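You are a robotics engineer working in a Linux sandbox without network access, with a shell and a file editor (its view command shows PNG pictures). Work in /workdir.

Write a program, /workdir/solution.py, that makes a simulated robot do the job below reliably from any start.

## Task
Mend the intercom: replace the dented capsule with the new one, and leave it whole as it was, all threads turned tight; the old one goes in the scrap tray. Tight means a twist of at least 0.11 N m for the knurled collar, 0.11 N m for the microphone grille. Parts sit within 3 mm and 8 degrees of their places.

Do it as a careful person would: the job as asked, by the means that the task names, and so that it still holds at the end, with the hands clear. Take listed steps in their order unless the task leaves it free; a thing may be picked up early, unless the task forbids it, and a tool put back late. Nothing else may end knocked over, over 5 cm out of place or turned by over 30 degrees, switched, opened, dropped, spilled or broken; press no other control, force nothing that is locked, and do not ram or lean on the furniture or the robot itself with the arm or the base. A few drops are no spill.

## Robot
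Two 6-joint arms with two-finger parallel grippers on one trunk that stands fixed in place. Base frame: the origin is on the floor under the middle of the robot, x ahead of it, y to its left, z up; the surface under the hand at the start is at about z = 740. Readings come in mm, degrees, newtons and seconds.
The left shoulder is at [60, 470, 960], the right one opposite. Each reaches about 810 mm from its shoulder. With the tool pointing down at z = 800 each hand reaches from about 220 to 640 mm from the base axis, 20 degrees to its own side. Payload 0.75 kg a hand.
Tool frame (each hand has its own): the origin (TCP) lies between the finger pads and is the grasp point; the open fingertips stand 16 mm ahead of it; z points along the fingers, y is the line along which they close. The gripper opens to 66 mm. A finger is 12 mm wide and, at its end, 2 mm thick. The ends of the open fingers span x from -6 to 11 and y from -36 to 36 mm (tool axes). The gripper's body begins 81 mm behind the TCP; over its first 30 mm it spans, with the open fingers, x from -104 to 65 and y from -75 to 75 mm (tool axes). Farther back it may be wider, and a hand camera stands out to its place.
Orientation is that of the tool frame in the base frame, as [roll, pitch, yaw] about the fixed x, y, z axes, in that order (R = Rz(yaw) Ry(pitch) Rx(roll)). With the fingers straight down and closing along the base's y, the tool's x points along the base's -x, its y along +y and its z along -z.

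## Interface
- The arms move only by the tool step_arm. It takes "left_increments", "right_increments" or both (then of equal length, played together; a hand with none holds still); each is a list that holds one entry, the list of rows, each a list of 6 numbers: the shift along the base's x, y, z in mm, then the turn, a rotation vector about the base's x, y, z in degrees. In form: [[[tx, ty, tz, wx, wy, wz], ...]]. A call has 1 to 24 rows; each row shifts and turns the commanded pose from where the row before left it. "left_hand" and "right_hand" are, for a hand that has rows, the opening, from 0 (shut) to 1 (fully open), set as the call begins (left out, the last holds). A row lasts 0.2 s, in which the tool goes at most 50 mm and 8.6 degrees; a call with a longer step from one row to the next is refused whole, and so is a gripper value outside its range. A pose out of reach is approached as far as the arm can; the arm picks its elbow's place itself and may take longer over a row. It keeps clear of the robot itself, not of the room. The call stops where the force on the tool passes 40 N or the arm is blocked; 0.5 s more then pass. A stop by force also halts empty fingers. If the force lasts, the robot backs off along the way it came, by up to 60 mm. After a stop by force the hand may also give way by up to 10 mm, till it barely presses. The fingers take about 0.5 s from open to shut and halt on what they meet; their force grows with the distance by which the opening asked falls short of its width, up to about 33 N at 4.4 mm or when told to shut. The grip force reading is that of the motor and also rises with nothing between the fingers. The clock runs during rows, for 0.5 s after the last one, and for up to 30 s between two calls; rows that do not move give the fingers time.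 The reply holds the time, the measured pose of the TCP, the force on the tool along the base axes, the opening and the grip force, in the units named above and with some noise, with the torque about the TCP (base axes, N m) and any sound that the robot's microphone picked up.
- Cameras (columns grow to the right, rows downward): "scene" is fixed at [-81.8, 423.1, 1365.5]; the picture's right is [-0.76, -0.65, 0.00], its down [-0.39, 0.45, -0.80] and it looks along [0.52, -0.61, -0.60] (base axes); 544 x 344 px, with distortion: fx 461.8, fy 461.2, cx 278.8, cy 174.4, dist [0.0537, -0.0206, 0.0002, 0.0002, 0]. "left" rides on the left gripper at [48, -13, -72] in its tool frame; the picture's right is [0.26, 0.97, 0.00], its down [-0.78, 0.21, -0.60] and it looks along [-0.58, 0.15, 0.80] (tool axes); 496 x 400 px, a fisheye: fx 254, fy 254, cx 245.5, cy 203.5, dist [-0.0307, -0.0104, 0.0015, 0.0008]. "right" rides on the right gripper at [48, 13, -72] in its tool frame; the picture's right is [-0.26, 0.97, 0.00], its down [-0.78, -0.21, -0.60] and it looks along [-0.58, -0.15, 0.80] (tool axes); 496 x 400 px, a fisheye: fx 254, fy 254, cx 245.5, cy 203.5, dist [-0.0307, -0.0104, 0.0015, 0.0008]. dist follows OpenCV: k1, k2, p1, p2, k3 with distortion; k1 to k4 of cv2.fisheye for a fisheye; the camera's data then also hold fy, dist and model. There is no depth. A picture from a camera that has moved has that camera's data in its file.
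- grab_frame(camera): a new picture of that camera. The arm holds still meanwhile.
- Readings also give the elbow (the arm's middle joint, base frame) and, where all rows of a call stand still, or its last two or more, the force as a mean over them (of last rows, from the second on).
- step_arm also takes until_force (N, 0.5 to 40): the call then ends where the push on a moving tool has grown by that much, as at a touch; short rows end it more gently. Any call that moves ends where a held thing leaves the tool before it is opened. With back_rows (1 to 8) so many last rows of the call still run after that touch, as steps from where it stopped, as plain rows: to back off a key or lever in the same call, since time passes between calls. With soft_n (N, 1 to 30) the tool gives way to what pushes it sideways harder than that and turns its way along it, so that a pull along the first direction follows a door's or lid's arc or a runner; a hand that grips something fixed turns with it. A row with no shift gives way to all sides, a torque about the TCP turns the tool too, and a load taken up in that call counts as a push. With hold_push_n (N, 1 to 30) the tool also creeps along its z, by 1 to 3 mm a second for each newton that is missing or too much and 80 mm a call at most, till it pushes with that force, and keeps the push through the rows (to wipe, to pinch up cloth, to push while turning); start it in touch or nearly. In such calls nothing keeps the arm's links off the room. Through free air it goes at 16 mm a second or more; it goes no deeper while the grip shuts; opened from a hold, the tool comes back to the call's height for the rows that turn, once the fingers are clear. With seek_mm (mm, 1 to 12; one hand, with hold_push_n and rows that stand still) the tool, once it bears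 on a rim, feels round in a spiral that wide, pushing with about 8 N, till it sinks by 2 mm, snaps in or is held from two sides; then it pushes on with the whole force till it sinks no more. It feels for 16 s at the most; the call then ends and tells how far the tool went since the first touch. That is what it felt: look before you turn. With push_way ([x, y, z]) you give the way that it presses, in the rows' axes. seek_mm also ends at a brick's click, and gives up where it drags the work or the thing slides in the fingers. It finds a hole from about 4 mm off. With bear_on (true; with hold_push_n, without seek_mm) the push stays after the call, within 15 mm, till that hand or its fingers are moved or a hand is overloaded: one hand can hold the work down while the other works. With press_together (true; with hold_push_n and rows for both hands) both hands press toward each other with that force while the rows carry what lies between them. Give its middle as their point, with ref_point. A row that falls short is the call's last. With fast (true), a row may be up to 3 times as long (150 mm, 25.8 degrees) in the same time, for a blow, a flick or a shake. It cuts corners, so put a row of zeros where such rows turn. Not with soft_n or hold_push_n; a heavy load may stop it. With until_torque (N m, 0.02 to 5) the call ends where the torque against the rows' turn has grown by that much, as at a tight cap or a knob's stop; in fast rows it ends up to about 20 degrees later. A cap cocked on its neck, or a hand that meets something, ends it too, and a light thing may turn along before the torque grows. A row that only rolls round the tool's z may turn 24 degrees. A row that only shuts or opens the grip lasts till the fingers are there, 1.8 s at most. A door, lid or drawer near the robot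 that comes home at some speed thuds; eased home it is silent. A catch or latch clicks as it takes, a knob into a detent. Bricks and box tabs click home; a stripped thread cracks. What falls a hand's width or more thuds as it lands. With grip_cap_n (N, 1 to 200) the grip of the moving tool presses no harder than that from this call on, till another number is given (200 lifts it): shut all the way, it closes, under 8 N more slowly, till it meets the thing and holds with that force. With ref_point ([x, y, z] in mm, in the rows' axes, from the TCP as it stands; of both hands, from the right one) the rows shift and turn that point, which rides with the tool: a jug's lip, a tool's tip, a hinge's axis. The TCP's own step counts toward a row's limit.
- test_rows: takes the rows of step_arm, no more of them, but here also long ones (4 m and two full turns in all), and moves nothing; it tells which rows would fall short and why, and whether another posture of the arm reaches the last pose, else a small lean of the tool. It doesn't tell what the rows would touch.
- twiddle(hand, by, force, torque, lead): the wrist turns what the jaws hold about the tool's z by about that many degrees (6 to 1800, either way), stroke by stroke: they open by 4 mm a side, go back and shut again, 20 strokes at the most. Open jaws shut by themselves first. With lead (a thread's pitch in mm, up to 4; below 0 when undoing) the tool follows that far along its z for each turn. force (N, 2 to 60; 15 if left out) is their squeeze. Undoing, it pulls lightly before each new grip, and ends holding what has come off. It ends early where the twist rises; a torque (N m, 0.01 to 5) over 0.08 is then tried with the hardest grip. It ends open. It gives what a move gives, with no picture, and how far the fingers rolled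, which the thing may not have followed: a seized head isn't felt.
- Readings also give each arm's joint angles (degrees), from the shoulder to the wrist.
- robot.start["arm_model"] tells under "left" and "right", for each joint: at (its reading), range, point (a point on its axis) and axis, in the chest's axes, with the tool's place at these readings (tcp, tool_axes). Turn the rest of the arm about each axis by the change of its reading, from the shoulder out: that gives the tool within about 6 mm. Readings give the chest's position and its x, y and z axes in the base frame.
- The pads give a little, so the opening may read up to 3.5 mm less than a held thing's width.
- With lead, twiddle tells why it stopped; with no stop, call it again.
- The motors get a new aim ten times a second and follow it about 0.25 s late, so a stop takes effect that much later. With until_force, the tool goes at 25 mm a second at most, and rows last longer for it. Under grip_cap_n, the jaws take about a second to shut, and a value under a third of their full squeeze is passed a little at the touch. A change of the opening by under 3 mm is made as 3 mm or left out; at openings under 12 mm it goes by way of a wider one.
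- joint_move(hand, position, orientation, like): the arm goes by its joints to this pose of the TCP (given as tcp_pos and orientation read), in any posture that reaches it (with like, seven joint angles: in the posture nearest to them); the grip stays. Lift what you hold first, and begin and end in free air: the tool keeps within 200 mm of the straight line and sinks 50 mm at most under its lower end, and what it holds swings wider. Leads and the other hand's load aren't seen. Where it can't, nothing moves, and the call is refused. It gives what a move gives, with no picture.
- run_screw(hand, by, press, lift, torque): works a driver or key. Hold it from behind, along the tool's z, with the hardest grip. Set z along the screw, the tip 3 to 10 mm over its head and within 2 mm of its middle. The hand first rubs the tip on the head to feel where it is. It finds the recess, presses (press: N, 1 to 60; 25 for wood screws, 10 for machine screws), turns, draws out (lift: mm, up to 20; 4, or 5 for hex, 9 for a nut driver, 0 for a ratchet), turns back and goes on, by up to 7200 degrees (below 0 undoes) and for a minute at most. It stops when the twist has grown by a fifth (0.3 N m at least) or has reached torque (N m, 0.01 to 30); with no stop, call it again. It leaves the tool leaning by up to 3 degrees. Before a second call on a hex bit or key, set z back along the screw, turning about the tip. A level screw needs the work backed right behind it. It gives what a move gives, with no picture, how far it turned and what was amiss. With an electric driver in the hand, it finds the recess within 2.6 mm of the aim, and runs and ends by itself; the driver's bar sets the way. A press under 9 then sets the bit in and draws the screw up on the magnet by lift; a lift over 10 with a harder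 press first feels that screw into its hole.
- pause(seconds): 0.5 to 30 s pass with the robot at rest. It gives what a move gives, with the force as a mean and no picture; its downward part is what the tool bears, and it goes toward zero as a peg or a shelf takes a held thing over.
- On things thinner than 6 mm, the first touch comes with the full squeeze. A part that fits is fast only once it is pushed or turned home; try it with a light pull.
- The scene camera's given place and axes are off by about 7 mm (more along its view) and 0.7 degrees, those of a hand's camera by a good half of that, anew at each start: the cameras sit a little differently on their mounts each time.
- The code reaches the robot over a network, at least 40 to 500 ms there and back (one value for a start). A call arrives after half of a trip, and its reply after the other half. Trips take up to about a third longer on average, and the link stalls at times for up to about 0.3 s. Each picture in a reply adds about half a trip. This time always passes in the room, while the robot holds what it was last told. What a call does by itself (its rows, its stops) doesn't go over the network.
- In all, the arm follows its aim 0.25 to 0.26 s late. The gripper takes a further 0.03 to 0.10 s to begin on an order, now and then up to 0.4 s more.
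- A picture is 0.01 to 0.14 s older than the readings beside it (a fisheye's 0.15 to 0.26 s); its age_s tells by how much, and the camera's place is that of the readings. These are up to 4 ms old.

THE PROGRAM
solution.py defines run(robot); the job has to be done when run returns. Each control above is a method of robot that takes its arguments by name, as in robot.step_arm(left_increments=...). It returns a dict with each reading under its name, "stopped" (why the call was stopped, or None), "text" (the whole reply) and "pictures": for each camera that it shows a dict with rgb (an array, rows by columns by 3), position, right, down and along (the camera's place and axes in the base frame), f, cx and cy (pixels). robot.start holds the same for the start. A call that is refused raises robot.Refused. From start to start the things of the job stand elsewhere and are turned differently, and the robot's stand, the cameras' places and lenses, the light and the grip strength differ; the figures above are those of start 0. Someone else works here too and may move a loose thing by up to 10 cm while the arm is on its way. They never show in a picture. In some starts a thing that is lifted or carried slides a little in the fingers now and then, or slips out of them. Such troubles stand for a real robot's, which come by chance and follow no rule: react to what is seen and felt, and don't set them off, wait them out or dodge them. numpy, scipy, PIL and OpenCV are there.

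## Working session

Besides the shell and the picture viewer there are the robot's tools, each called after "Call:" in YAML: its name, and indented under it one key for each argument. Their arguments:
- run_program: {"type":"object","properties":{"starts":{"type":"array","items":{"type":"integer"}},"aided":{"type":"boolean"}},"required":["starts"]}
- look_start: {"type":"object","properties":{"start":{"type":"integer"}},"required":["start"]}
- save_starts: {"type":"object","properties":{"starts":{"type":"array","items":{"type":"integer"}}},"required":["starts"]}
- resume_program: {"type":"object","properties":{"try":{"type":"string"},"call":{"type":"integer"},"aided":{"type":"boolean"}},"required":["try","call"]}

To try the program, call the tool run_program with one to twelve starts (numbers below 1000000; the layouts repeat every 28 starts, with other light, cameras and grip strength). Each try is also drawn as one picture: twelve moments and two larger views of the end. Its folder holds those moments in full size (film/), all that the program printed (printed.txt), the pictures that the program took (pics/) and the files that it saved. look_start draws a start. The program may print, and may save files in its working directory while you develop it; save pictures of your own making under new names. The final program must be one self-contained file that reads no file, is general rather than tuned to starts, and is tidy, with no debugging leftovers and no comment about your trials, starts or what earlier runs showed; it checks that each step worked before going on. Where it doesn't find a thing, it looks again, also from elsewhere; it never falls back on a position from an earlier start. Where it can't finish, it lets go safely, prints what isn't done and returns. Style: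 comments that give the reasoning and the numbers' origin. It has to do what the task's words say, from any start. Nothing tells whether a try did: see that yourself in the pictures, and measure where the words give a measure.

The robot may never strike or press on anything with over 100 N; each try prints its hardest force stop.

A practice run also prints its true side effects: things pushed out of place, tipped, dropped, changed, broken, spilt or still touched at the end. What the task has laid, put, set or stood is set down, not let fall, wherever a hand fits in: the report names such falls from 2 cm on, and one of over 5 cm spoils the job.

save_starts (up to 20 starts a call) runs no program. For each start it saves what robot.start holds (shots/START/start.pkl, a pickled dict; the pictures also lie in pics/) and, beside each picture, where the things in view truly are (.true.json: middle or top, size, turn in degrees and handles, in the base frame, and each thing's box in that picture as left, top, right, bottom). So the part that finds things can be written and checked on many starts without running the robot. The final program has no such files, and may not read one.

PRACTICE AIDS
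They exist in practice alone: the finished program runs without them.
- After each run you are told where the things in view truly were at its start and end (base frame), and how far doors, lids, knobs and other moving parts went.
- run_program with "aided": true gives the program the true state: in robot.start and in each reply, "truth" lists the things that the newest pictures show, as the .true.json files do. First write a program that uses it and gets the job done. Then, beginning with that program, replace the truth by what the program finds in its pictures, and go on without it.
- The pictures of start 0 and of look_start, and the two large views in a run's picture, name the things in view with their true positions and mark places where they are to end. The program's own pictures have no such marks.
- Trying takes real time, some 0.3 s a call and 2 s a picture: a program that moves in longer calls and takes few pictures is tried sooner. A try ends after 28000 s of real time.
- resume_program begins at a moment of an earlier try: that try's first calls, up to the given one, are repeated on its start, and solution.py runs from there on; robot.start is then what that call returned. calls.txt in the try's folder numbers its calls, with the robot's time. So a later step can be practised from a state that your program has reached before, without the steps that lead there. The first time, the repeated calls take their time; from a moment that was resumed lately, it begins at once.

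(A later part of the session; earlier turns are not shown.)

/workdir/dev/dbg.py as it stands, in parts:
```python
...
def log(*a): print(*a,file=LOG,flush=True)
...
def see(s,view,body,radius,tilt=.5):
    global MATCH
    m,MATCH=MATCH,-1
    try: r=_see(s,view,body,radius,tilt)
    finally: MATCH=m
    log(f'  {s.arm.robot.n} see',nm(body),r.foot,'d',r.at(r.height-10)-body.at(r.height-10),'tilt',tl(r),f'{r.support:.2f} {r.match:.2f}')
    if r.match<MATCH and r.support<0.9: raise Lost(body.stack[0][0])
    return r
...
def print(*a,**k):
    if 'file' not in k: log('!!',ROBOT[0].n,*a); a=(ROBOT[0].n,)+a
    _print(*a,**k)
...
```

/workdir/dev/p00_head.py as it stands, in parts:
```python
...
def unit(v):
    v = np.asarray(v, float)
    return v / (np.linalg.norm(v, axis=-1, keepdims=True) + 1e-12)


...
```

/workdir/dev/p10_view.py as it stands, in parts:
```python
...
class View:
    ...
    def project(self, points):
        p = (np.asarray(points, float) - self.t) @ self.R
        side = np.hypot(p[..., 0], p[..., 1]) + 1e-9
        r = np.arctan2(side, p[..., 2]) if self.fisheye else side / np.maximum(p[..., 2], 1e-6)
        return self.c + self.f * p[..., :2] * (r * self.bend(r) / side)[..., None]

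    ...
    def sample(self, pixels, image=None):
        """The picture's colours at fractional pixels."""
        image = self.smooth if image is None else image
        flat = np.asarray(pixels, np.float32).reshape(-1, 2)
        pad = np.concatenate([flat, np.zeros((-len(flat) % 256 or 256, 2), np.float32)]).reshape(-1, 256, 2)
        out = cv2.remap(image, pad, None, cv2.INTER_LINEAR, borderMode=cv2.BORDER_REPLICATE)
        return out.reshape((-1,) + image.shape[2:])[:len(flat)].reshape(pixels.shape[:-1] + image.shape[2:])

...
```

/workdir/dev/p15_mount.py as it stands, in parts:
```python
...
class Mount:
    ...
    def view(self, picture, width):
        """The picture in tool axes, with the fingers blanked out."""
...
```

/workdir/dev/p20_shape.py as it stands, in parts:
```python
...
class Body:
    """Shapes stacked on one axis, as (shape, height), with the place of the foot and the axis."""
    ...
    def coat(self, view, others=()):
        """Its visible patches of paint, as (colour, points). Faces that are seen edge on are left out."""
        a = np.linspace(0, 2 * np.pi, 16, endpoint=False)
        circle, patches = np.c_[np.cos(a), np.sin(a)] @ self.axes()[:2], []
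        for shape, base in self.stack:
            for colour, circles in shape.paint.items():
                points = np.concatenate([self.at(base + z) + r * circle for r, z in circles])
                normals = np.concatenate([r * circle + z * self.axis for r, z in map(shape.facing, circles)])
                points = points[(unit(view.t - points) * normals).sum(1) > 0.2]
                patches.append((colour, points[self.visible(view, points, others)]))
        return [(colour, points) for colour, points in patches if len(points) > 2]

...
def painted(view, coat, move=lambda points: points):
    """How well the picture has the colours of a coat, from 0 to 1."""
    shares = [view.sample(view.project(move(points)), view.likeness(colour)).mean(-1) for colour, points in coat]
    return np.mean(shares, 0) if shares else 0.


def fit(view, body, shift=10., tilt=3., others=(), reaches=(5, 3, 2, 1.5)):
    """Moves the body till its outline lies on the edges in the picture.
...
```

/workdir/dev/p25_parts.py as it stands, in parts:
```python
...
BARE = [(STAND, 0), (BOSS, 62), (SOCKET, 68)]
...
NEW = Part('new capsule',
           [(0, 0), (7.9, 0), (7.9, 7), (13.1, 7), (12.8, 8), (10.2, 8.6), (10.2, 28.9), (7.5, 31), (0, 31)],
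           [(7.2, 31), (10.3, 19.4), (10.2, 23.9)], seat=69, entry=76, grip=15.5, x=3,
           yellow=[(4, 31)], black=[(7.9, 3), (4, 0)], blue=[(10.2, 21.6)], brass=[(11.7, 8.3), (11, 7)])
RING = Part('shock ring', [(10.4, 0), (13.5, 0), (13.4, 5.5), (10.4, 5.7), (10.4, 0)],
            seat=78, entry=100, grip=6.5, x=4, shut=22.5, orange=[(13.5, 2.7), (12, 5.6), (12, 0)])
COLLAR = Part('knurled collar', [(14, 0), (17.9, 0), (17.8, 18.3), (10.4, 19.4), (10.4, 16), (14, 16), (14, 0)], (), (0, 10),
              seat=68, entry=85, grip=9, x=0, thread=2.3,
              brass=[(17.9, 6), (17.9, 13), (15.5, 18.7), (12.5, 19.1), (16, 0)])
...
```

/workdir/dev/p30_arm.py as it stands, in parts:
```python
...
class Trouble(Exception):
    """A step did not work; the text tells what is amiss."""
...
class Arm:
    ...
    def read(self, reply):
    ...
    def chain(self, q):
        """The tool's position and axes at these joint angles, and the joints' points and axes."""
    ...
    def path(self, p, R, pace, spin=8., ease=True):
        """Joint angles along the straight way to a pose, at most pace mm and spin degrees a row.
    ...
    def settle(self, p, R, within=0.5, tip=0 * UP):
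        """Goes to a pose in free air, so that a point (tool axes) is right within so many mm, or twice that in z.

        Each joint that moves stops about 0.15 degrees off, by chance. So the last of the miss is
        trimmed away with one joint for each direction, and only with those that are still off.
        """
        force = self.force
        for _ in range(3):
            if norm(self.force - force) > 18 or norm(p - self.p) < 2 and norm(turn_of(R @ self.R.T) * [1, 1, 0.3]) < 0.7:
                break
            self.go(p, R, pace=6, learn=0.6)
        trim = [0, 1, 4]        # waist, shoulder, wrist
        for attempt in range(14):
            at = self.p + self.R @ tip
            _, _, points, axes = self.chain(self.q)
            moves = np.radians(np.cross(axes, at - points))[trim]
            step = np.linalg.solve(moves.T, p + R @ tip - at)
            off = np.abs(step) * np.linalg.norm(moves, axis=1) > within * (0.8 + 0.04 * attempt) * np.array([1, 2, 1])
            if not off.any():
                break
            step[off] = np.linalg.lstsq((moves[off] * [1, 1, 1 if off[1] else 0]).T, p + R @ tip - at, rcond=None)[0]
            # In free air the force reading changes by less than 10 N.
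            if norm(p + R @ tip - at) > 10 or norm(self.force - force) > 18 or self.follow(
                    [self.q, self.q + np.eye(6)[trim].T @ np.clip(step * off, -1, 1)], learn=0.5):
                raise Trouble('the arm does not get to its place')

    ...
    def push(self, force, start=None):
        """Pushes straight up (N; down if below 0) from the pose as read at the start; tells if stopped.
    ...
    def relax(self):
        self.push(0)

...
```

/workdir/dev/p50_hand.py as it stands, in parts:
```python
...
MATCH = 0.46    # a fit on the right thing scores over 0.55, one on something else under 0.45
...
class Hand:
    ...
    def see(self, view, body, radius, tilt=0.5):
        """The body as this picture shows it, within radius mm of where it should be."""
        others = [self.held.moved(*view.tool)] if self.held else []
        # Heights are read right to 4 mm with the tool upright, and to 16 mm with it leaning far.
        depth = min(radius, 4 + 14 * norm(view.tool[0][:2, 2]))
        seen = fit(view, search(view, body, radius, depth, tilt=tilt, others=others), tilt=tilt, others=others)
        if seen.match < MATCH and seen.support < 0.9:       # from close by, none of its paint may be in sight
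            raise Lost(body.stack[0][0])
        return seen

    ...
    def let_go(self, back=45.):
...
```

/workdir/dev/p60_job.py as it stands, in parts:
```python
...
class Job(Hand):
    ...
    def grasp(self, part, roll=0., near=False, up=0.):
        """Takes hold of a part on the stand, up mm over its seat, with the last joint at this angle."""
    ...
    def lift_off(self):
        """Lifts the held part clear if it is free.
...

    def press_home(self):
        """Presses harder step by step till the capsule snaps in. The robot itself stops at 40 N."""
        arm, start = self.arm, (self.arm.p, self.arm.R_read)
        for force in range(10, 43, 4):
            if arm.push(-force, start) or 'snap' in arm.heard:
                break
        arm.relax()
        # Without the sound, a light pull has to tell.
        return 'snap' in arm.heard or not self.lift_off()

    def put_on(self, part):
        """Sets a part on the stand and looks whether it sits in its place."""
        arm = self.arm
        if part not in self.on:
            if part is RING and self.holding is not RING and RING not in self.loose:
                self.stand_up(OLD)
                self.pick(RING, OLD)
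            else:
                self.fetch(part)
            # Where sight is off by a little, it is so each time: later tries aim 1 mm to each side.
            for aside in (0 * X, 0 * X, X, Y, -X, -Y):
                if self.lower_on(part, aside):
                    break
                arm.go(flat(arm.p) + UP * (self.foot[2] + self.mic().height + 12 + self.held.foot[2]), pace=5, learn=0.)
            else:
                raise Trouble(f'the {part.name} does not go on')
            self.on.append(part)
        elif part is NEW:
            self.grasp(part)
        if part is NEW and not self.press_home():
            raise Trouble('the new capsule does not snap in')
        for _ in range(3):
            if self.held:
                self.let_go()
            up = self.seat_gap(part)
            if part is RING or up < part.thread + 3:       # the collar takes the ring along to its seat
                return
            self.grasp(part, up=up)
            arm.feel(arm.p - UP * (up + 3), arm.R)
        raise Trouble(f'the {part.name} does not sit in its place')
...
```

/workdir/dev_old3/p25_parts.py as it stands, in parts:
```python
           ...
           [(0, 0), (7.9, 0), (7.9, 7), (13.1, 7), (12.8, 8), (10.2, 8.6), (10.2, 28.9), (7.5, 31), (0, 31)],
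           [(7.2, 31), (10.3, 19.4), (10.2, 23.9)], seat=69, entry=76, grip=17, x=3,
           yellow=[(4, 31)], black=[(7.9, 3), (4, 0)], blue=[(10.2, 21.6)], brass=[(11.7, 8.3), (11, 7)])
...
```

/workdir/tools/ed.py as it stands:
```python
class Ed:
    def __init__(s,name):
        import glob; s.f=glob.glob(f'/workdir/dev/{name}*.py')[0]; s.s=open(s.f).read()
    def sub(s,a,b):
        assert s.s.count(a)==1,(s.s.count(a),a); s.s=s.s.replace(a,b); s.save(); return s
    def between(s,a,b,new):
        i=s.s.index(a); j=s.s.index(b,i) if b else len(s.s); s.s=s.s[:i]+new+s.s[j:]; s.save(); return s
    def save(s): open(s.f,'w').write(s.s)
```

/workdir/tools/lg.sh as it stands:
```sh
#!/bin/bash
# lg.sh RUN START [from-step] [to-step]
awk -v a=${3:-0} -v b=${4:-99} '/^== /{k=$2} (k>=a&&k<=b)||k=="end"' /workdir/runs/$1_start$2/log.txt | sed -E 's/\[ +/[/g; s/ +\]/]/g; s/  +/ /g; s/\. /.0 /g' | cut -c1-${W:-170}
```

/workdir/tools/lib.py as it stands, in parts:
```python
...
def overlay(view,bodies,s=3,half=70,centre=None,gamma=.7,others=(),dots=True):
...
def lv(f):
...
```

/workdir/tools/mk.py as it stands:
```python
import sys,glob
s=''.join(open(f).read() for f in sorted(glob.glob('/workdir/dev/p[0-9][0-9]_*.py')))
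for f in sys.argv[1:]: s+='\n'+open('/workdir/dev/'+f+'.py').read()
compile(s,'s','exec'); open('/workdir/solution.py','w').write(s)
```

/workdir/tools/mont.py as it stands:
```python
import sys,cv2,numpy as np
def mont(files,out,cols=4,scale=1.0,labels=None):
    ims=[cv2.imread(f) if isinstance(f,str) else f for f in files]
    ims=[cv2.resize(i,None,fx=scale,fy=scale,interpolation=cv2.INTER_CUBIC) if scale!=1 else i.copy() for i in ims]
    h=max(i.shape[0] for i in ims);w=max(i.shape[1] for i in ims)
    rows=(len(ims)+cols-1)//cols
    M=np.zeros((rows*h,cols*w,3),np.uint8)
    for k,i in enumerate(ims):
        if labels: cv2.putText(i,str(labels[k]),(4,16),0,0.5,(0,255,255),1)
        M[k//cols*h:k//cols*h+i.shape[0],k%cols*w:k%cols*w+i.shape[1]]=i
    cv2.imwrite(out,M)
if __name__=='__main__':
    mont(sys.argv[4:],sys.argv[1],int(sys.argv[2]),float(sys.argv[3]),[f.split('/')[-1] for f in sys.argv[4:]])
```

```bash
cd /workdir; python3 tools/sm.py 066 | grep -v "left the tool" | awk '!s[substr($0,12)]++' | cut -c1-260; W=190 tools/lg.sh 066 18 7 7 | sed -n 2,60p | grep -v inspect
```

```text
15 tray 0,6 z759; lift 15 11 12 10; short 0|21 ~16 13 ~5 -1|3 11 ~6 -0|-2|1 -0; sit n-0/.83 s0/.69 k1/.85 k-1/.77 p0/.86 g0/.85 g0/.87; tw 53:34* 57:44*; snap 18
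      !! 54 Trying again, since the arm does not get to its place.
      !! 108 Trying again, since the arm does not get to its place.
18 lift 11 12 12 12 12 12 12 11 12 12 11 11; short -1 -1 -1 5 ~3 2 ~1 -0 -0 -0 4 ~2 -1; sit ; tw ; snap 
      >> 304 step_arm stopped in row 3 (right hand): the force on the tool passed its limit at 41 N (the readings are from after the sto
      !! 312 Trying again, since the new capsule does not snap in.
      >> 338 step_arm stopped in row 3 (right hand): the force on the tool passed its limit at 41 N (the readings are from after the sto
      !! 346 Trying again, since the new capsule does not snap in.
      >> 384 step_arm stopped in row 3 (right hand): the force on the tool passed its limit at 42 N (the readings are from after the sto
      >> 423 step_arm stopped in row 3 (right hand): the force on the tool passed its limit at 46 N (the readings are from after the sto
      !! 431 Trying again, since the new capsule does not snap in.
      >> 461 step_arm stopped in row 3 (right hand): the force on the tool passed its limit at 46 N (the readings are from after the sto
      !! 469 Trying again, since the new capsule does not snap in.
      >> 494 step_arm stopped in row 3 (right hand): the force on the tool passed its limit at 44 N (the readings are from after the sto
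      >> 530 step_arm stopped in row 3 (right hand): the force on the tool passed its limit at 42 N (the readings are from after the sto
      !! 538 Trying again, since the new capsule does not snap in.
      >> 569 step_arm stopped in row 3 (right hand): the force on the tool passed its limit at 42 N (the readings are from after the sto
      !! 577 FAILED 7 put on the new capsule Trouble('the new capsule does not snap in')
20 tray -7,10 z759; lift 14 12 12 12; short -1|17 ~12 -0|1 -0|-1|-0 -0; sit n0/.85 s0/.81 k0/.88 k1/.87 p0/.92 g0/.84 g-0/.87; tw 52:22* 52:59*; snap 14
21 tray 19,-10 z756; lift 13 11 11 15; short -1|0|2 0|-0|2 -0; sit n0/.8 s2/.77 k4/.84 k2/.85 p0/.92 g0/.88 g0/.89; tw 53:35* 54:25*; snap 18
      >> 265 step_arm stopped in row 1 (right hand): the force on the tool passed its limit at 40 N (the readings are from after the sto
22 tray -0,-2 z759; lift 9 7 8 10; short 4 ~-1|0|0 0|-2|1 0; sit n-0/.82 s1/.71 k-0/.81 k2/.74 p0/.87 g0/.84 g0/.84; tw 51:26* 52:27*; snap 18
24 tray -8,5 z759; lift 12 11 12 9; short -0|21 ~16 0|3 12 ~5 -0|-2|2 -0; sit n0/.81 s1/.76 k-0/.89 k1/.8 p0/.83 g0/.83 g0/.83; tw 59:33* 57:25*; snap 14
25 tray 1,-2 z759; lift 11 11 13 13; short -0|21 ~16 1|3 -0|-2|3 -0; sit n-1/.81 s5/.75 k2/.78 k0/.74 p2/.88 g0/.82 g0/.83; tw 51:24* 52:23*; snap 22
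27 lift 14 13 11 11; short -1|0|2 -0; sit n-0/.84 s4/.76 k0/.9 p3/.33 k0/.9 p-0/.35 k3/.91 p0/.36 k0/.9 p0/.33 k0/.91 p-0/.35 k1/.87 p0/.36 k0/.88 p4/.32 k0/.88; tw ; snap 22
      !! 422 Trying again, since the microphone is not where it was.
      !! 464 Trying again, since the microphone is not where it was.
      !! 538 Trying again, since the microphone is not where it was.
      !! 615 Trying again, since the microphone is not where it was.
      !! 656 Trying again, since the microphone is not where it was.
      !! 692 FAILED 9 put on the knurled collar Lost('the microphone is not where it was')
 choose of 84 cost 0+0 [418.7 -325.7 765.2] yaw 22 lean 0 side 0
 254 see new ca [417.1 -330.7 745.4] d [1.2 -3.9 6.7] tilt [0.0 0.] 0.81 0.77
 256 see new ca [417.1 -330.4 746.2] d [-0.0 0.3 0.8] tilt [0.0 0.1] 0.71 0.77
 259 see new ca [416.8 -330.1 746.3] d [-0.3 0.3 0.1] tilt [0.0 0.1] 0.76 0.82
 263 see new ca [417.6 -330.4 745.4] d [0.8 -0.3 -0.9] tilt [0.0 0.] 0.61 0.72
 267 see new ca [416.9 -330.3 746.9] d [-0.7 0.1 1.5] tilt [0.1 0.] 0.70 0.78
 269 shut new ca [3.3 0.0 24.1] w 24.5 p [420.0 -329.5 771.6] q [-2.5 42.3 6.4]
 271 held new ca [2.0 -0.0 25.8] -0.1 w 24.5 <[-1.4 -0.8 1.7] -0 0.67 0.77> <[-1.5 -0.8 1.7] -0 0.70 0.79> [new cap 416 -330 794 y-70 t1]
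 275 held new ca [2.1 -0.0 25.5] -0.1 w 24.5 <[0.1 -0.8 -0.3] -0 0.65 0.74> <[-0.6 -0.7 -0.3] -2 0.67 0.75> [new cap 353 -201 860 y-49 t1]
 275 see mic [354.0 -201.8 739.8] d [0.1 -0.3 -0.1] tilt [0.4 0.3] 0.86 0.81
 277 held new ca [2.0 -0.0 25.8] -0.1 w 24.5 <[-0.1 -0.8 0.2] -0 0.69 0.78> <[-0.5 -0.8 0.2] -1 0.70 0.79> [new cap 351 -202 842 y-49 t1]
 277 see mic [353.9 -201.6 739.8] d [-0.2 0.2 -0.] tilt [0.4 0.2] 0.91 0.84
 283 held new ca [2.1 -0.0 25.6] -0.1 w 24.5 <[0.1 -0.7 -0.2] -0 0.67 0.75> <[1.2 -0.7 -0.5] 2 0.71 0.76> [new cap 351 -202 836 y-49 t1]
 283 see mic [353.9 -201.6 739.7] d [-0.1 0.0 -0.1] tilt [0.4 0.2] 0.93 0.85
 291 held new ca [2.0 -0.0 25.6] -0.1 w 24.5 <[-0.1 -0.8 0.1] -0 0.64 0.73> <[1.3 -0.7 -0.3] 2 0.70 0.77> [new cap 351 -202 836 y-49 t1]
 291 see mic [354.0 -201.4 739.6] d [-0.1 0.2 -0.1] tilt [0.4 -0.1] 0.96 0.86
 298 feel True 844.0->833.6 of 828.1 0.2/2 0.1/3 0.3/2 1.0/3 0.8/2 1.7/5 3.5/9 lat [1.1 1.6]
 298 short -0.66
 lowered True sag [-0.01, -0.14, 0.14, 0.12, 0.02, -0.02] [0.05, -0.06, 0.05, -0.13, 0.08, -0.02]
 299 push -10 False [356.4 -199.1 833.2] F [0.3 -0.1 13.5]
 300 push -14 False [355.8 -198.8 832.8] F [1.8 1.8 19.]
 301 push -18 False [356.0 -199.3 831.9] F [0.4 0.5 21.2]
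 302 push -22 False [356.2 -199.4 831.7] F [2.4 1.4 29.6]
 303 push -26 False [356.1 -199.4 831.7] F [-1.8 -2.6 31.6]
 >> 304 step_arm stopped in row 3 (right hand): the force on the tool passed its limit at 41 N (the readings are from after the stop); the commanded pose is now the measured one
 305 push -30 True [356.0 -199.3 831.9] F [-0.6 -0.4 -1.2]
 310 lift [12.1 -0.1] 0.94
 312 held new ca [1.7 -0.0 24.2] -0.1 w 24.5 <[-0.3 -0.4 -1.4] -0 0.70 0.75> <[-0.7 -0.4 -1.5] -1 0.71 0.76> [new cap 351 -201 846 y-51 t0]
 312 see mic [353.5 -201.8 739.8] d [-0.2 -0.5 0.2] tilt [0.4 0.3] 0.89 0.83
!! 312 Trying again, since the new capsule does not snap in.
 314 held new ca [1.7 -0.0 24.2] -0.1 w 24.5 <[-0.0 -0.4 0.] -0 0.68 0.74> <[-0.4 -0.4 -0.] -1 0.68 0.74> [new cap 351 -201 847 y-51 t0]
 319 held new ca [1.6 -0.0 24.3] -0.1 w 24.5 <[-0.0 -0.4 0.] -0 0.70 0.77> <[-0.3 -0.4 -0.2] -1 0.74 0.79> [new cap 354 -201 858 y-50 t1]
 319 see mic [354.0 -201.8 739.7] d [-0.3 0.7 0.2] tilt [0.4 0.3] 0.87 0.82
 321 held new ca [1.7 -0.0 24.2] -0.1 w 24.5 <[0.0 -0.4 -0.1] -0 0.71 0.77> <[-0.3 -0.4 -0.1] -1 0.73 0.77> [new cap 351 -202 842 y-50 t1]
 321 see mic [353.8 -201.5 739.6] d [-0.3 0.3 -0.1] tilt [0.4 0.2] 0.93 0.85
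 324 held new ca [1.7 -0.0 24.1] -0.1 w 24.5 <[0.0 -0.4 -0.1] -0 0.70 0.76> <[1.2 -0.3 -1.] 1 0.70 0.75> [new cap 350 -202 836 y-50 t1]
 324 see mic [353.9 -201.4 739.9] d [-0.1 -0.0 0.3] tilt [0.5 0.1] 0.95 0.86
 325 held new ca [1.7 -0.0 24.2] -0.1 w 24.5 <[-0.0 -0.4 0.] -0 0.71 0.76> <[-0.6 -0.4 -0.2] -1 0.74 0.77> [new cap 350 -202 836 y-50 t1]
 325 see mic [353.9 -201.4 739.9] d [0.0 0.0 -0.] tilt [0.5 0.1] 0.95 0.85
 332 feel True 842.2->831.9 of 826.8 -1.4/1 -0.3/3 -0.0/3 0.9/4 0.9/3 1.3/6 3.2/12 lat [0.9 2.]
 332 short -1.12
 lowered True sag [0.09, -0.14, 0.2, 0.13, 0.0, 0.2] [0.01, 0.05, -0.09, 0.08, -0.04, -0.02]
 333 push -10 False [356.3 -198.7 831.8] F [1.8 0.0 16.9]
 334 push -14 False [356.3 -198.7 831.8] F [0.8 -1.1 20.1]
 335 push -18 False [356.2 -198.7 831.9] F [0.3 -1.3 23.7]
 336 push -22 False [356.3 -198.7 831.8] F [0.7 -1.1 30.1]
 337 push -26 False [356.6 -199.0 831.8] F [3.1 2.0 36.7]
 >> 338 step_arm stopped in row 3 (right hand): the force on the tool passed its limit at 41 N (the readings are from after the stop); the commanded pose is now the measured one
 339 push -30 True [356.4 -198.8 832.] F [-0.6 0.1 -0.8]
 344 lift [11.6 -0.3] 0.94
 346 held new ca [1.5 -0.0 24.3] -0.1 w 24.5 <[-0.2 -0.4 0.1] -0 0.68 0.74> <[-0.2 -0.4 0.1] -0 0.68 0.75> [new cap 351 -201 845 y-52 t0]
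 346 see mic [353.7 -201.4 739.7] d [-0.1 -0.0 -0.1] tilt [0.5 0.2] 0.91 0.83
!! 346 Trying again, since the new capsule does not snap in.
 348 held new ca [1.6 -0.0 24.3] -0.1 w 24.5 <[0.0 -0.4 -0.] -0 0.65 0.73> <[0.8 -0.4 -0.2] 1 0.67 0.74> [new cap 351 -201 846 y-52 t0]
 353 held new ca [1.6 -0.0 24.1] -0.1 w 24.5 <[0.1 -0.4 -0.2] -0 0.72 0.78> <[-0.0 -0.4 -0.3] -0 0.73 0.78> [new cap 353 -202 858 y-50 t1]
 353 see mic [353.9 -201.8 739.6] d [0.1 0.7 0.1] tilt [0.3 0.4] 0.87 0.81
 356 held new ca [1.6 -0.0 24.2] -0.1 w 24.5 <[-0.1 -0.4 0.2] -0 0.70 0.76> <[-0.1 -0.4 0.1] -0 0.70 0.76> [new cap 351 -202 843 y-50 t1]
 356 see mic [353.8 -201.4 739.7] d [-0.4 0.3 0.1] tilt [0.5 0.2] 0.92 0.84
 367 held new ca [1.6 -0.0 24.2] -0.1 w 24.5 <[0.0 -0.4 -0.] -0 0.71 0.78> <[-0.2 -0.4 -0.1] -1 0.72 0.79> [new cap 350 -202 836 y-50 t1]
```

```bash
cd /workdir && W=190 tools/lg.sh 066 27 9 9 | sed -n 2,62p | grep -v inspect; W=190 tools/lg.sh 066 15 1 1 | sed -n 2,30p
```

```text
 choose of 84 cost 2+0 [532.6 -409.9 759.3] yaw -23 lean 0 side 0
 355 see knurle [532.5 -410.2 741.6] d [-0.1 -0.3 2.4] tilt [-0.0 -0.] 0.86 0.85
 358 see knurle [532.3 -410.2 740.6] d [-0.1 -0.1 -1.] tilt [-0.0 -0.1] 0.77 0.72
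 361 see knurle [532.8 -410.4 740.9] d [0.4 -0.2 0.3] tilt [-0.0 -0.2] 0.83 0.69
 363 see knurle [532.8 -410.4 741.] d [-0.0 0.0 0.1] tilt [-0.1 -0.2] 0.80 0.69
 365 shut knurle [-0.4 -0.0 19.7] w 34.2 p [532.8 -409.9 761.] q [-3.2 55.2 28.7]
 367 held knurle [-0.4 -0.0 20.3] -0.2 w 34.2 <[0.1 -0.2 0.6] -0 0.78 0.67> <[0.0 -0.2 0.6] -1 0.81 0.67> [knurled 531 -409 779 y4 t0]
 371 held knurle [-0.2 -0.0 20.1] -0.2 w 34.2 <[0.2 -0.2 -0.2] -0 0.78 0.77> <[0.0 -0.2 -0.1] -0 0.77 0.77> [knurled 362 -209 874 y67 t0]
 371 see mic [363.3 -216.6 739.] d [-0.1 -0.1 -0.2] tilt [-0.0 0.4] 0.85 0.72
 375 held knurle [-0.3 -0.0 20.1] -0.2 w 34.2 <[-0.1 -0.2 0.] -0 0.79 0.77> <[-0.1 -0.2 0.] -0 0.77 0.76> [knurled 359 -211 859 y67 t0]
 375 see mic [363.2 -216.3 739.3] d [-0.6 -0.2 0.3] tilt [0.2 0.1] 0.92 0.87
 383 held knurle [-0.3 -0.0 20.1] -0.2 w 34.2 <[0.0 -0.2 -0.] -0 0.83 0.78> <[-0.0 -0.2 0.] -0 0.83 0.78> [knurled 360 -211 853 y67 t0]
 383 see mic [363.4 -216.2 739.3] d [0.0 0.2 0.1] tilt [0.2 -0.] 0.90 0.80
 384 held knurle [-0.3 -0.0 20.1] -0.2 w 34.2 <[-0.0 -0.2 0.1] -0 0.80 0.77> <[-0.1 -0.2 0.1] -0 0.81 0.77> [knurled 360 -211 853 y67 t0]
 384 see mic [363.4 -216.1 739.4] d [-0.1 0.0 0.1] tilt [0.2 -0.] 0.91 0.83
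 392 feel False 862.4->847.9 of 847.6 0.2/3 0.2/2 -0.1/3 -0.3/2 -0.8/1 0.6/2 -0.3/2 0.3/2 lat [0.7 -1.4]
 392 short 2.15
 404 feel True 847.7->829.7 of 823.7 -0.2/2 0.1/4 -0.3/2 -0.6/2 0.4/2 0.3/2 0.4/3 0.7/3 0.5/6 lat [-0.2 -0.2]
 404 short -0.15
 lowered True sag [-0.04, 0.06, 0.06, 0.02, -0.01, -0.23] [0.06, 0.06, -0.06, -0.1, -0.05, 0.11]
 407 let go knurle [362.9 -216.6 809.6] [-0.0 0.2]
 409 see mic [363.1 -216.9 739.3] d [0.3 -0.3 -0.1] tilt [-0.1 0.3] 0.81 0.85
 409 sit knurled collar [-0.2 0.3 0.5] 0.87 0.9
 414 see mic [363.2 -217.5 739.6] d [-0.8 -0.4 0.3] tilt [-0.2 -0.3] 0.73 0.51
 417 see mic [362.5 -216.7 739.7] d [-0.8 0.6 0.1] tilt [-0.1 -0.3] 0.73 0.48
 422 see mic [362.4 -216.8 739.7] d [-0.0 -0.3 0.] tilt [0.0 -0.3] 0.67 0.44
!! 422 Trying again, since the microphone is not where it was.
 431 see mic [362.9 -217.0 739.1] d [-0.3 0.7 0.1] tilt [-0.1 0.3] 0.86 0.88
 436 sit pop filter [-0.3 -0.2 3.1] 0.39 0.33
 451 see mic [364.2 -216.1 739.] d [0.9 0.7 -0.1] tilt [0.1 0.1] 0.84 0.87
 451 sit knurled collar [-0.1 0.2 0.3] 0.85 0.9
 456 see mic [363.0 -217.2 739.4] d [-1.7 -0.7 0.4] tilt [-0.2 -0.3] 0.77 0.52
 459 see mic [362.3 -217.0 739.6] d [-0.8 0.1 0.2] tilt [-0.1 -0.3] 0.73 0.47
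 464 see mic [362.1 -216.7 739.8] d [-0.0 0.1 0.3] tilt [0.0 -0.2] 0.66 0.44
!! 464 Trying again, since the microphone is not where it was.
 474 see mic [363.5 -216.8 739.5] d [-0.2 1.1 0.5] tilt [-0.3 0.1] 0.79 0.84
 479 sit pop filter [0.1 0.1 -0.2] 0.38 0.35
 494 see mic [363.1 -217.0 739.] d [-0.0 -0.5 -0.5] tilt [-0.1 0.3] 0.84 0.86
 494 sit knurled collar [-0.3 -0.3 3.] 0.87 0.91
 499 see mic [363.1 -217.3 739.5] d [-1.0 -0.1 0.5] tilt [-0.2 -0.3] 0.75 0.51
 502 see mic [362.1 -216.7 739.1] d [-1.1 0.4 -0.4] tilt [-0.1 -0.3] 0.70 0.45
!! 502 Trying again, since the microphone is not where it was.
 512 see mic [363.1 -217.2 739.4] d [-0.8 -0.1 0.3] tilt [0.2 -0.1] 0.80 0.87
 516 sit pop filter [0.2 -0.0 0.2] 0.43 0.36
 531 see mic [363.1 -216.9 739.3] d [0.6 0.6 -0.1] tilt [-0.0 0.3] 0.81 0.85
 531 sit knurled collar [-0.2 0.3 0.3] 0.82 0.9
 536 see mic [363.1 -217.3 739.4] d [-1.1 -0.2 0.2] tilt [-0.2 -0.3] 0.76 0.51
 538 see mic [362.7 -216.5 739.6] d [-0.3 0.4 0.2] tilt [0.1 -0.3] 0.70 0.45
!! 538 Trying again, since the microphone is not where it was.
 547 see mic [362.9 -216.9 738.9] d [-0.4 0.7 0.1] tilt [-0.1 0.2] 0.83 0.86
 552 sit pop filter [0.0 0.0 0.5] 0.36 0.33
 35 inspect new ca [383.8 -233.6 741.6] -> [385.6 -231.9 747.7] tilt 98 gap -4 0.61 [new cap 384 -234 752 y-111 t98]
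 35 located new capsule [385.6 -231.9 747.7] [12.0 -97.3] 0.61 [new cap 384 -234 752 y-111 t98]
 choose of 54 cost 0+0 [376.7 -233.0 754.8] yaw -173 lean 36 side 0
 42 see new ca [395.3 -213.5 756.7] d [-5.4 15.8 6.8] tilt [15.4 -97.1] 0.61 0.71
 54 settle failed [360.1 -218.4 780.6] [352.1 -209.8 778.5] F [-0.8 -1.0 0.5] [1.1 0.0 0.2] q [56.5 24.7 130.5 -90.4 30.1 -46.4]
!! 54 Trying again, since the arm does not get to its place.
 64 see mic [346.6 -89.3 740.5] d [-0.7 1.1 0.6] tilt [0.0 0.] 0.91 0.87
 69 inspect new ca [385.6 -231.9 747.7] -> [385.9 -232.1 748.3] tilt 98 gap -4 0.63 [new cap 384 -234 752 y-111 t98]
 choose of 54 cost 0+0 [377.1 -233.2 755.5] yaw -173 lean 36 side 0
 76 see new ca [396.2 -214.3 757.4] d [-4.9 15.4 6.8] tilt [14.5 -97.4] 0.54 0.67
 94 see new ca [396.5 -214.3 754.] d [0.2 -0.3 -2.2] tilt [15.4 -93.8] 0.68 0.76
 108 settle failed [368.2 -218.3 769.1] [374.7 -226.4 770.6] F [-0.7 -0.2 -1.7] [-1.2 -1.4 -1.4] q [52.0 26.7 129.1 -92.5 29.5 -47.]
!! 108 Trying again, since the arm does not get to its place.
 119 see mic [346.0 -89.1 740.1] d [-1.0 1.2 0.2] tilt [-0.1 0.1] 0.88 0.84
 124 inspect new ca [385.9 -232.1 748.3] -> [384.8 -232.2 748.] tilt 98 gap -4 0.63 [new cap 384 -234 752 y-111 t98]
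 choose of 54 cost 0+0 [376.0 -233.3 755.1] yaw -173 lean 36 side 0
 131 see new ca [395.7 -212.8 755.7] d [-4.2 16.7 5.6] tilt [15.9 -96.8] 0.57 0.67
 136 see new ca [395.9 -215.4 754.] d [0.1 -2.7 -0.7] tilt [15.8 -93.8] 0.63 0.71
 142 see new ca [396.5 -215.4 754.7] d [0.6 0.0 0.6] tilt [15.6 -94.4] 0.64 0.75
 146 see new ca [396.2 -215.4 754.4] d [-0.3 -0.1 -0.3] tilt [16.4 -94.1] 0.59 0.70
 154 feel False 770.1->760.3 of 761.2 1.6/-4 0.1/3 -0.4/3 0.7/3 -0.0/3 0.3/2 -0.2/4 -0.9/3 lat [-1.3 0.2]
 156 shut new ca [15.9 -0.0 18.8] w 23.9 p [374.7 -218.0 760.6] q [-95.7 28.4 -44.]
 158 held new ca [14.3 -0.0 18.1] 59.6 w 23.9 <[-1.7 -0.1 -0.7] 60 0.41 0.56> <[-2.6 0.2 0.6] 64 0.45 0.64> [new cap 385 -232 781 y-114 t98]
 choose of 1232 cost 26+0 [427.7 -597.8 763.2] yaw -110 lean -53 side 0
 165 held new ca [9.7 0.0 23.8] 59.6 w 23.9 <[-4.5 0.0 5.7] 60 0.49 0.55> <[-0.9 0.0 1.2] 68 0.50 0.69> [new cap 414 -606 778 y49 t11]
 175 feel True 780.1->770.2 of 747.0 1.2/2 1.5/2 0.8/2 1.0/4 1.5/3 0.6/3 1.0/3 1.6/7 lat [0.2 0.]
 178 let go new ca [423.6 -609.8 748.] [6.2 -2.5]
 184 inspect new ca [423.0 -611.5 756.3] -> [414.6 -603.2 753.2] tilt 1 gap -2 0.76 [new cap 413 -603 755 y49 t0]
== end 1045 1592.9 [interco 346 -92 778 y-41 t0] [new cap 346 -92 825 y125 t0] [microph 346 -92 831 y42 t0] [dented 453 152 759 y-35 t0] [scrap t 448 155 751 y-119 t0] [t-shirt 598 405 751 y
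```

```bash
cd /workdir/tools && cat > t15.py <<'EOF'
from lib import *
import re
ims=[]
for run,n,foot in (('066_start27',422,[362.4,-216.8,739.7]),('066_start27',414,[363.2,-217.5,739.6])):
    v=lv(f'/workdir/runs/{run}/{n}'); b=fit(v,Body(BARE+[(p,p.seat) for p in (NEW,RING,COLLAR)],foot),1,1)
    print(b.support,b.match,[(c,len(p),round(float(painted(v,[(c,p)])),2)) for c,p in b.coat(v)])
    ims.append(overlay(v,b,3,110))
mont(ims,'/workdir/pics/m1.png',2)
for d in sorted(glob.glob('/workdir/runs/06[46]_*')):
    L=open(d+'/log.txt').read(); o=[]
    for b in L.split('\n== ')[1:]:
        m=[float(x) for x in re.findall(r'see mic .* (\S+)\n',b)]
        if m: o.append(f"{b.split()[0]}:{min(m):.2f}")
    print(d[-11:],' '.join(o))
EOF
python3 t15.py
```

```text
0.6675824175824175 0.4409697353839874 [('blue', 32, 0.59), ('yellow', 16, 0.0), ('blue', 5, 0.0), ('brass', 30, 0.57)]
0.7373271889400922 0.5166893601417542 [('blue', 35, 0.79), ('yellow', 16, 0.0), ('blue', 3, 0.0), ('brass', 29, 0.65)]
064_start12 3:0.65 4:0.58 5:0.74 6:0.73 7:0.73 8:0.66 9:0.62 10:0.61 11:0.61
064_start13 3:0.65 4:0.71 5:0.73 6:0.75 7:0.75 8:0.63 9:0.64 10:0.63 11:0.73 13:0.82
064_start15 1:0.86 3:0.65 4:0.61 5:0.70 6:0.76 7:0.75 8:0.63 9:0.66 10:0.64 11:0.62 13:0.84
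064_start16 3:0.65 4:0.70 5:0.66 6:0.76 7:0.72 8:0.64 9:0.61 10:0.63 11:0.61
064_start17 3:0.61 4:0.69 5:0.67 6:0.79 7:0.76 8:0.67 9:0.51 10:0.64 11:0.61
064_start22 3:0.60 4:0.65 5:0.66 6:0.73 7:0.71 8:0.64 9:0.64 10:0.61 11:0.72
064_start23 2:0.76 3:0.76 4:0.68 5:0.68 6:0.80 7:0.77 8:0.71 9:0.58 10:0.61 11:0.64 12:0.72 13:0.84
064_start26 3:0.60 4:0.68 5:0.61 6:0.74 7:0.76 8:0.64 9:0.57 10:0.64 11:0.66 12:0.87 13:0.73
066_start15 1:0.84 3:0.80 4:0.74 5:0.73 6:0.79 7:0.85 8:0.66 9:0.67 10:0.72 11:0.80 13:0.85
066_start18 3:0.82 4:0.64 5:0.68 6:0.80 7:0.81
066_start20 3:0.79 4:0.74 5:0.67 6:0.81 7:0.83 8:0.69 9:0.50 10:0.72 11:0.77
066_start21 3:0.83 4:0.73 5:0.73 6:0.82 7:0.86 8:0.69 9:0.52 10:0.71 11:0.78
066_start22 3:0.75 4:0.66 5:0.65 6:0.71 7:0.76 8:0.59 9:0.63 10:0.66 11:0.73 13:0.81
066_start24 3:0.82 4:0.65 5:0.69 6:0.76 7:0.83 8:0.62 9:0.48 10:0.66 11:0.78
066_start25 3:0.71 4:0.70 5:0.64 6:0.84 7:0.82 8:0.69 9:0.46 10:0.72 11:0.58
066_start27 3:0.82 4:0.74 5:0.71 6:0.85 7:0.87 8:0.71 9:0.44
```

View /workdir/pics/m1.png

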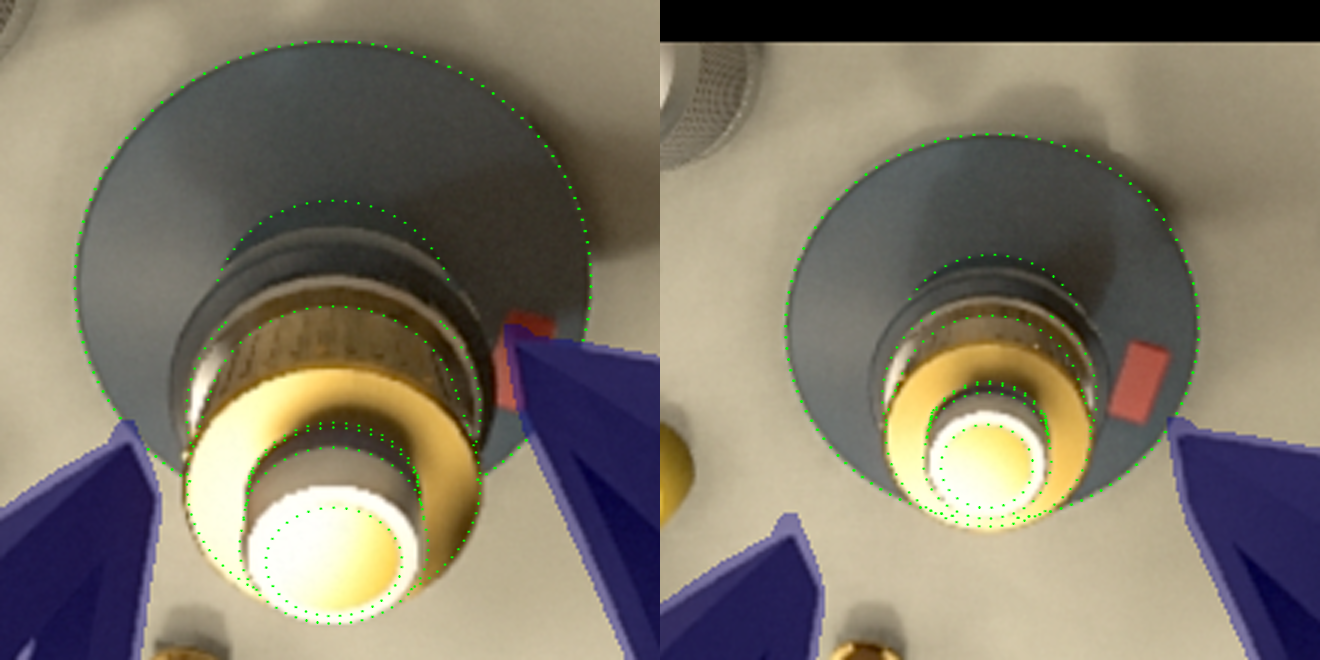

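```bash
cd /workdir && cat > /tmp/e3.py <<'EOF'
import sys; sys.path.insert(0,'/workdir/tools')
from ed import Ed
e=Ed('p20')
e.sub('''Faces that are seen edge on are left out."""''','''Faces that are seen edge on, or that glare, are left out."""''')
e.sub('''                points = points[(unit(view.t - points) * normals).sum(1) > 0.2]
''','''                glare = view.sample(view.project(points))[:, 1] > 240
                points = points[((unit(view.t - points) * normals).sum(1) > 0.2) & ~glare]
''')
e.sub('''    return np.mean(shares, 0) if shares else 0.''','''    return np.average(shares, 0, [len(points) ** 0.5 for _, points in coat]) if shares else 0.''')
e=Ed('p50')
e.sub('''        if seen.match < MATCH and seen.support < 0.9:       # from close by, none of its paint may be in sight
''','''        # A short search can't stray to another thing, and from close by little of the paint may be in sight.
        if seen.match < MATCH - 0.08 * (radius < 7) and seen.support < 0.9:
''')
e=Ed('p30')
e.sub('''        trim = [0, 1, 4]        # waist, shoulder, wrist
        for attempt in range(14):
            at = self.p + self.R @ tip
            _, _, points, axes = self.chain(self.q)
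            moves = np.radians(np.cross(axes, at - points))[trim]
            step = np.linalg.solve(moves.T, p + R @ tip - at)
''','''        for attempt in range(14):
            at = self.p + self.R @ tip
            _, _, points, axes = self.chain(self.q)
            moves = np.radians(np.cross(axes, at - points))
            # Waist, shoulder and wrist; where the wrist swings the same way as the waist, the forearm's roll instead.
            trim = max([0, 1, 4], [0, 1, 3], key=lambda joints: abs(np.linalg.det(moves[joints])))
            moves = moves[trim]
            step = np.linalg.solve(moves.T, p + R @ tip - at)
''')
Ed('p25').sub("seat=69, entry=76, grip=15.5, x=3,","seat=69, entry=76, grip=17, x=3,")
e=Ed('p60')
e.sub('''        elif part is NEW:
            self.grasp(part)
        if part is NEW and not self.press_home():
            raise Trouble('the new capsule does not snap in')
''','''        if part is NEW:
            self.press_home()
''')
e.between('''    def press_home(self):''','''    def put_on(''','''    def press_home(self):
        """Presses harder step by step till the capsule snaps in. The robot itself stops at 40 N."""
        arm = self.arm
        # Pads that hold its 26 mm flange, not its 20 mm body, would meet the socket before it is home.
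        if self.held and (arm.width > 22.5 or self.tries):
            self.let_go(0)
        if not self.held:
            self.grasp(NEW, up=2)
        start = arm.p, arm.R_read
        for force in range(10, 43, 4):
            if arm.push(-force, start) or 'snap' in arm.heard:
                break
        arm.relax()
        # Without the sound, a light pull has to tell.
        if 'snap' not in arm.heard and self.lift_off():
            raise Trouble('the new capsule does not snap in')

''')
s=open('/workdir/dev/dbg.py').read()
s=s.replace("if r.match<MATCH and r.support<0.9: raise Lost","if r.match<MATCH-0.08*(radius<7) and r.support<0.9: raise Lost")
open('/workdir/dev/dbg.py','w').write(s)
EOF
python3 /tmp/e3.py; cd tools; python3 t15.py | head -2; timeout 300 python3 sit.py; grep -h "shut new" ../runs/06[46]_*/log.txt | awk '{print $5,$6,$7,$8,$9,$10,$11}' | cut -c1-30 | paste - - - -
```

```text
0.6675824175824175 0.5769661887066379 [('blue', 32, 0.59), ('yellow', 3, 0.02), ('blue', 5, 0.0), ('brass', 21, 0.81)]
0.7373271889400922 0.6598732909598689 [('blue', 35, 0.79), ('yellow', 3, 0.0), ('blue', 3, 0.0), ('brass', 25, 0.76)]
dented capsule False 10 support [0.32 0.33 0.39 0.41] match [0.28 0.28 0.3  0.33] first [0.2  0.22 0.23 0.28]
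new capsule True 28 support [0.64 0.65 0.7  0.79] match [0.69 0.74 0.8  0.83] first [0.83 0.88 0.93 0.99]
new capsule False 10 support [0.29 0.3  0.32 0.38] match [0.43 0.44 0.47 0.54] first [0.39 0.41 0.51 0.64]
shock ring True 32 support [0.47 0.51 0.58 0.7 ] match [0.63 0.66 0.7  0.77] first [0.75 0.79 0.84 0.95]
shock ring False 3 support [0.53 0.53 0.54 0.56] match [0.12 0.12 0.13 0.15] first [0.02 0.03 0.03 0.04]
knurled collar True 43 support [0.66 0.7  0.81 0.89] match [0.71 0.77 0.83 0.91] first [0.74 0.81 0.88 0.98]
knurled collar False 13 support [0.25 0.26 0.3  0.4 ] match [0.06 0.06 0.11 0.14] first [0.01 0.01 0.04 0.06]
pop filter True 25 support [0.3  0.68 0.79 0.92] match [0.46 0.82 0.89 0.96] first [0.7 1.  1.  1. ]
pop filter False 14 support [0.27 0.31 0.35 0.44] match [0.19 0.2  0.29 0.36] first [0.1  0.11 0.26 0.31]
grille True 42 support [0.76 0.81 0.86 0.91] match [0.81 0.82 0.86 0.9 ] first [0.78 0.84 0.86 0.93]
grille False 5 support [0.14 0.15 0.17 0.2 ] match [0.19 0.2  0.21 0.23] first [0.26 0.26 0.27 0.28]
[18.2 0. 7.6] w 22.0 p [	[16. -0. 19.4] w 18.1 p [	[ 3.3 0. 26.6] w 18.6 p	[-11.6 0. 6.9] w 24.0 p [
[15.5 0. 19.3] w 18.1 p [	[ 3.2 0. 27.1] w 18.3 p	[-12.4 0. 9. ] w 23.4 p	[16. 0. 18.9] w 18.2 p [
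[ 2.5 0. 26.5] w 18.2 p	[ 3.2 -0. 25.6] w 18.2 p	[ 2.9 0. 26.2] w 18.2 p	[ 2.8 -0. 26.8] w 18.2 p
[ 3.6 0. 25.9] w 18.3 p	[ 2.7 0. 26.7] w 18.6 p	[15.9 -0. 18.8] w 23.9 p [	[ 2.7 -0. 26.3] w 18.2 p
[ 3.3 0. 24.1] w 24.5 p	[-15. 0. 8.5] w 18.4 p [	[14.7 0. 20.2] w 23.9 p [	[ 2.3 0. 27.1] w 18.1 p
[ 2.6 -0. 25.3] w 18.2 p	[ 2.6 0. 27.5] w 18.2 p	[-14.2 -0. 9.3] w 22.4 p [	[14.4 0. 19.3] w 18.2 p [
[ 2.4 -0. 26.2] w 18.1 p	[-15.8 0. 8.5] w 18.1 p [	[14. 0. 19.4] w 23.9 p [	[ 2.7 0. 26.2] w 18.1 p
[ 2.4 -0. 26. ] w 18.5			
```

```bash
cd /workdir && python3 tools/mk.py dbg go
```

```text
(no output)
```

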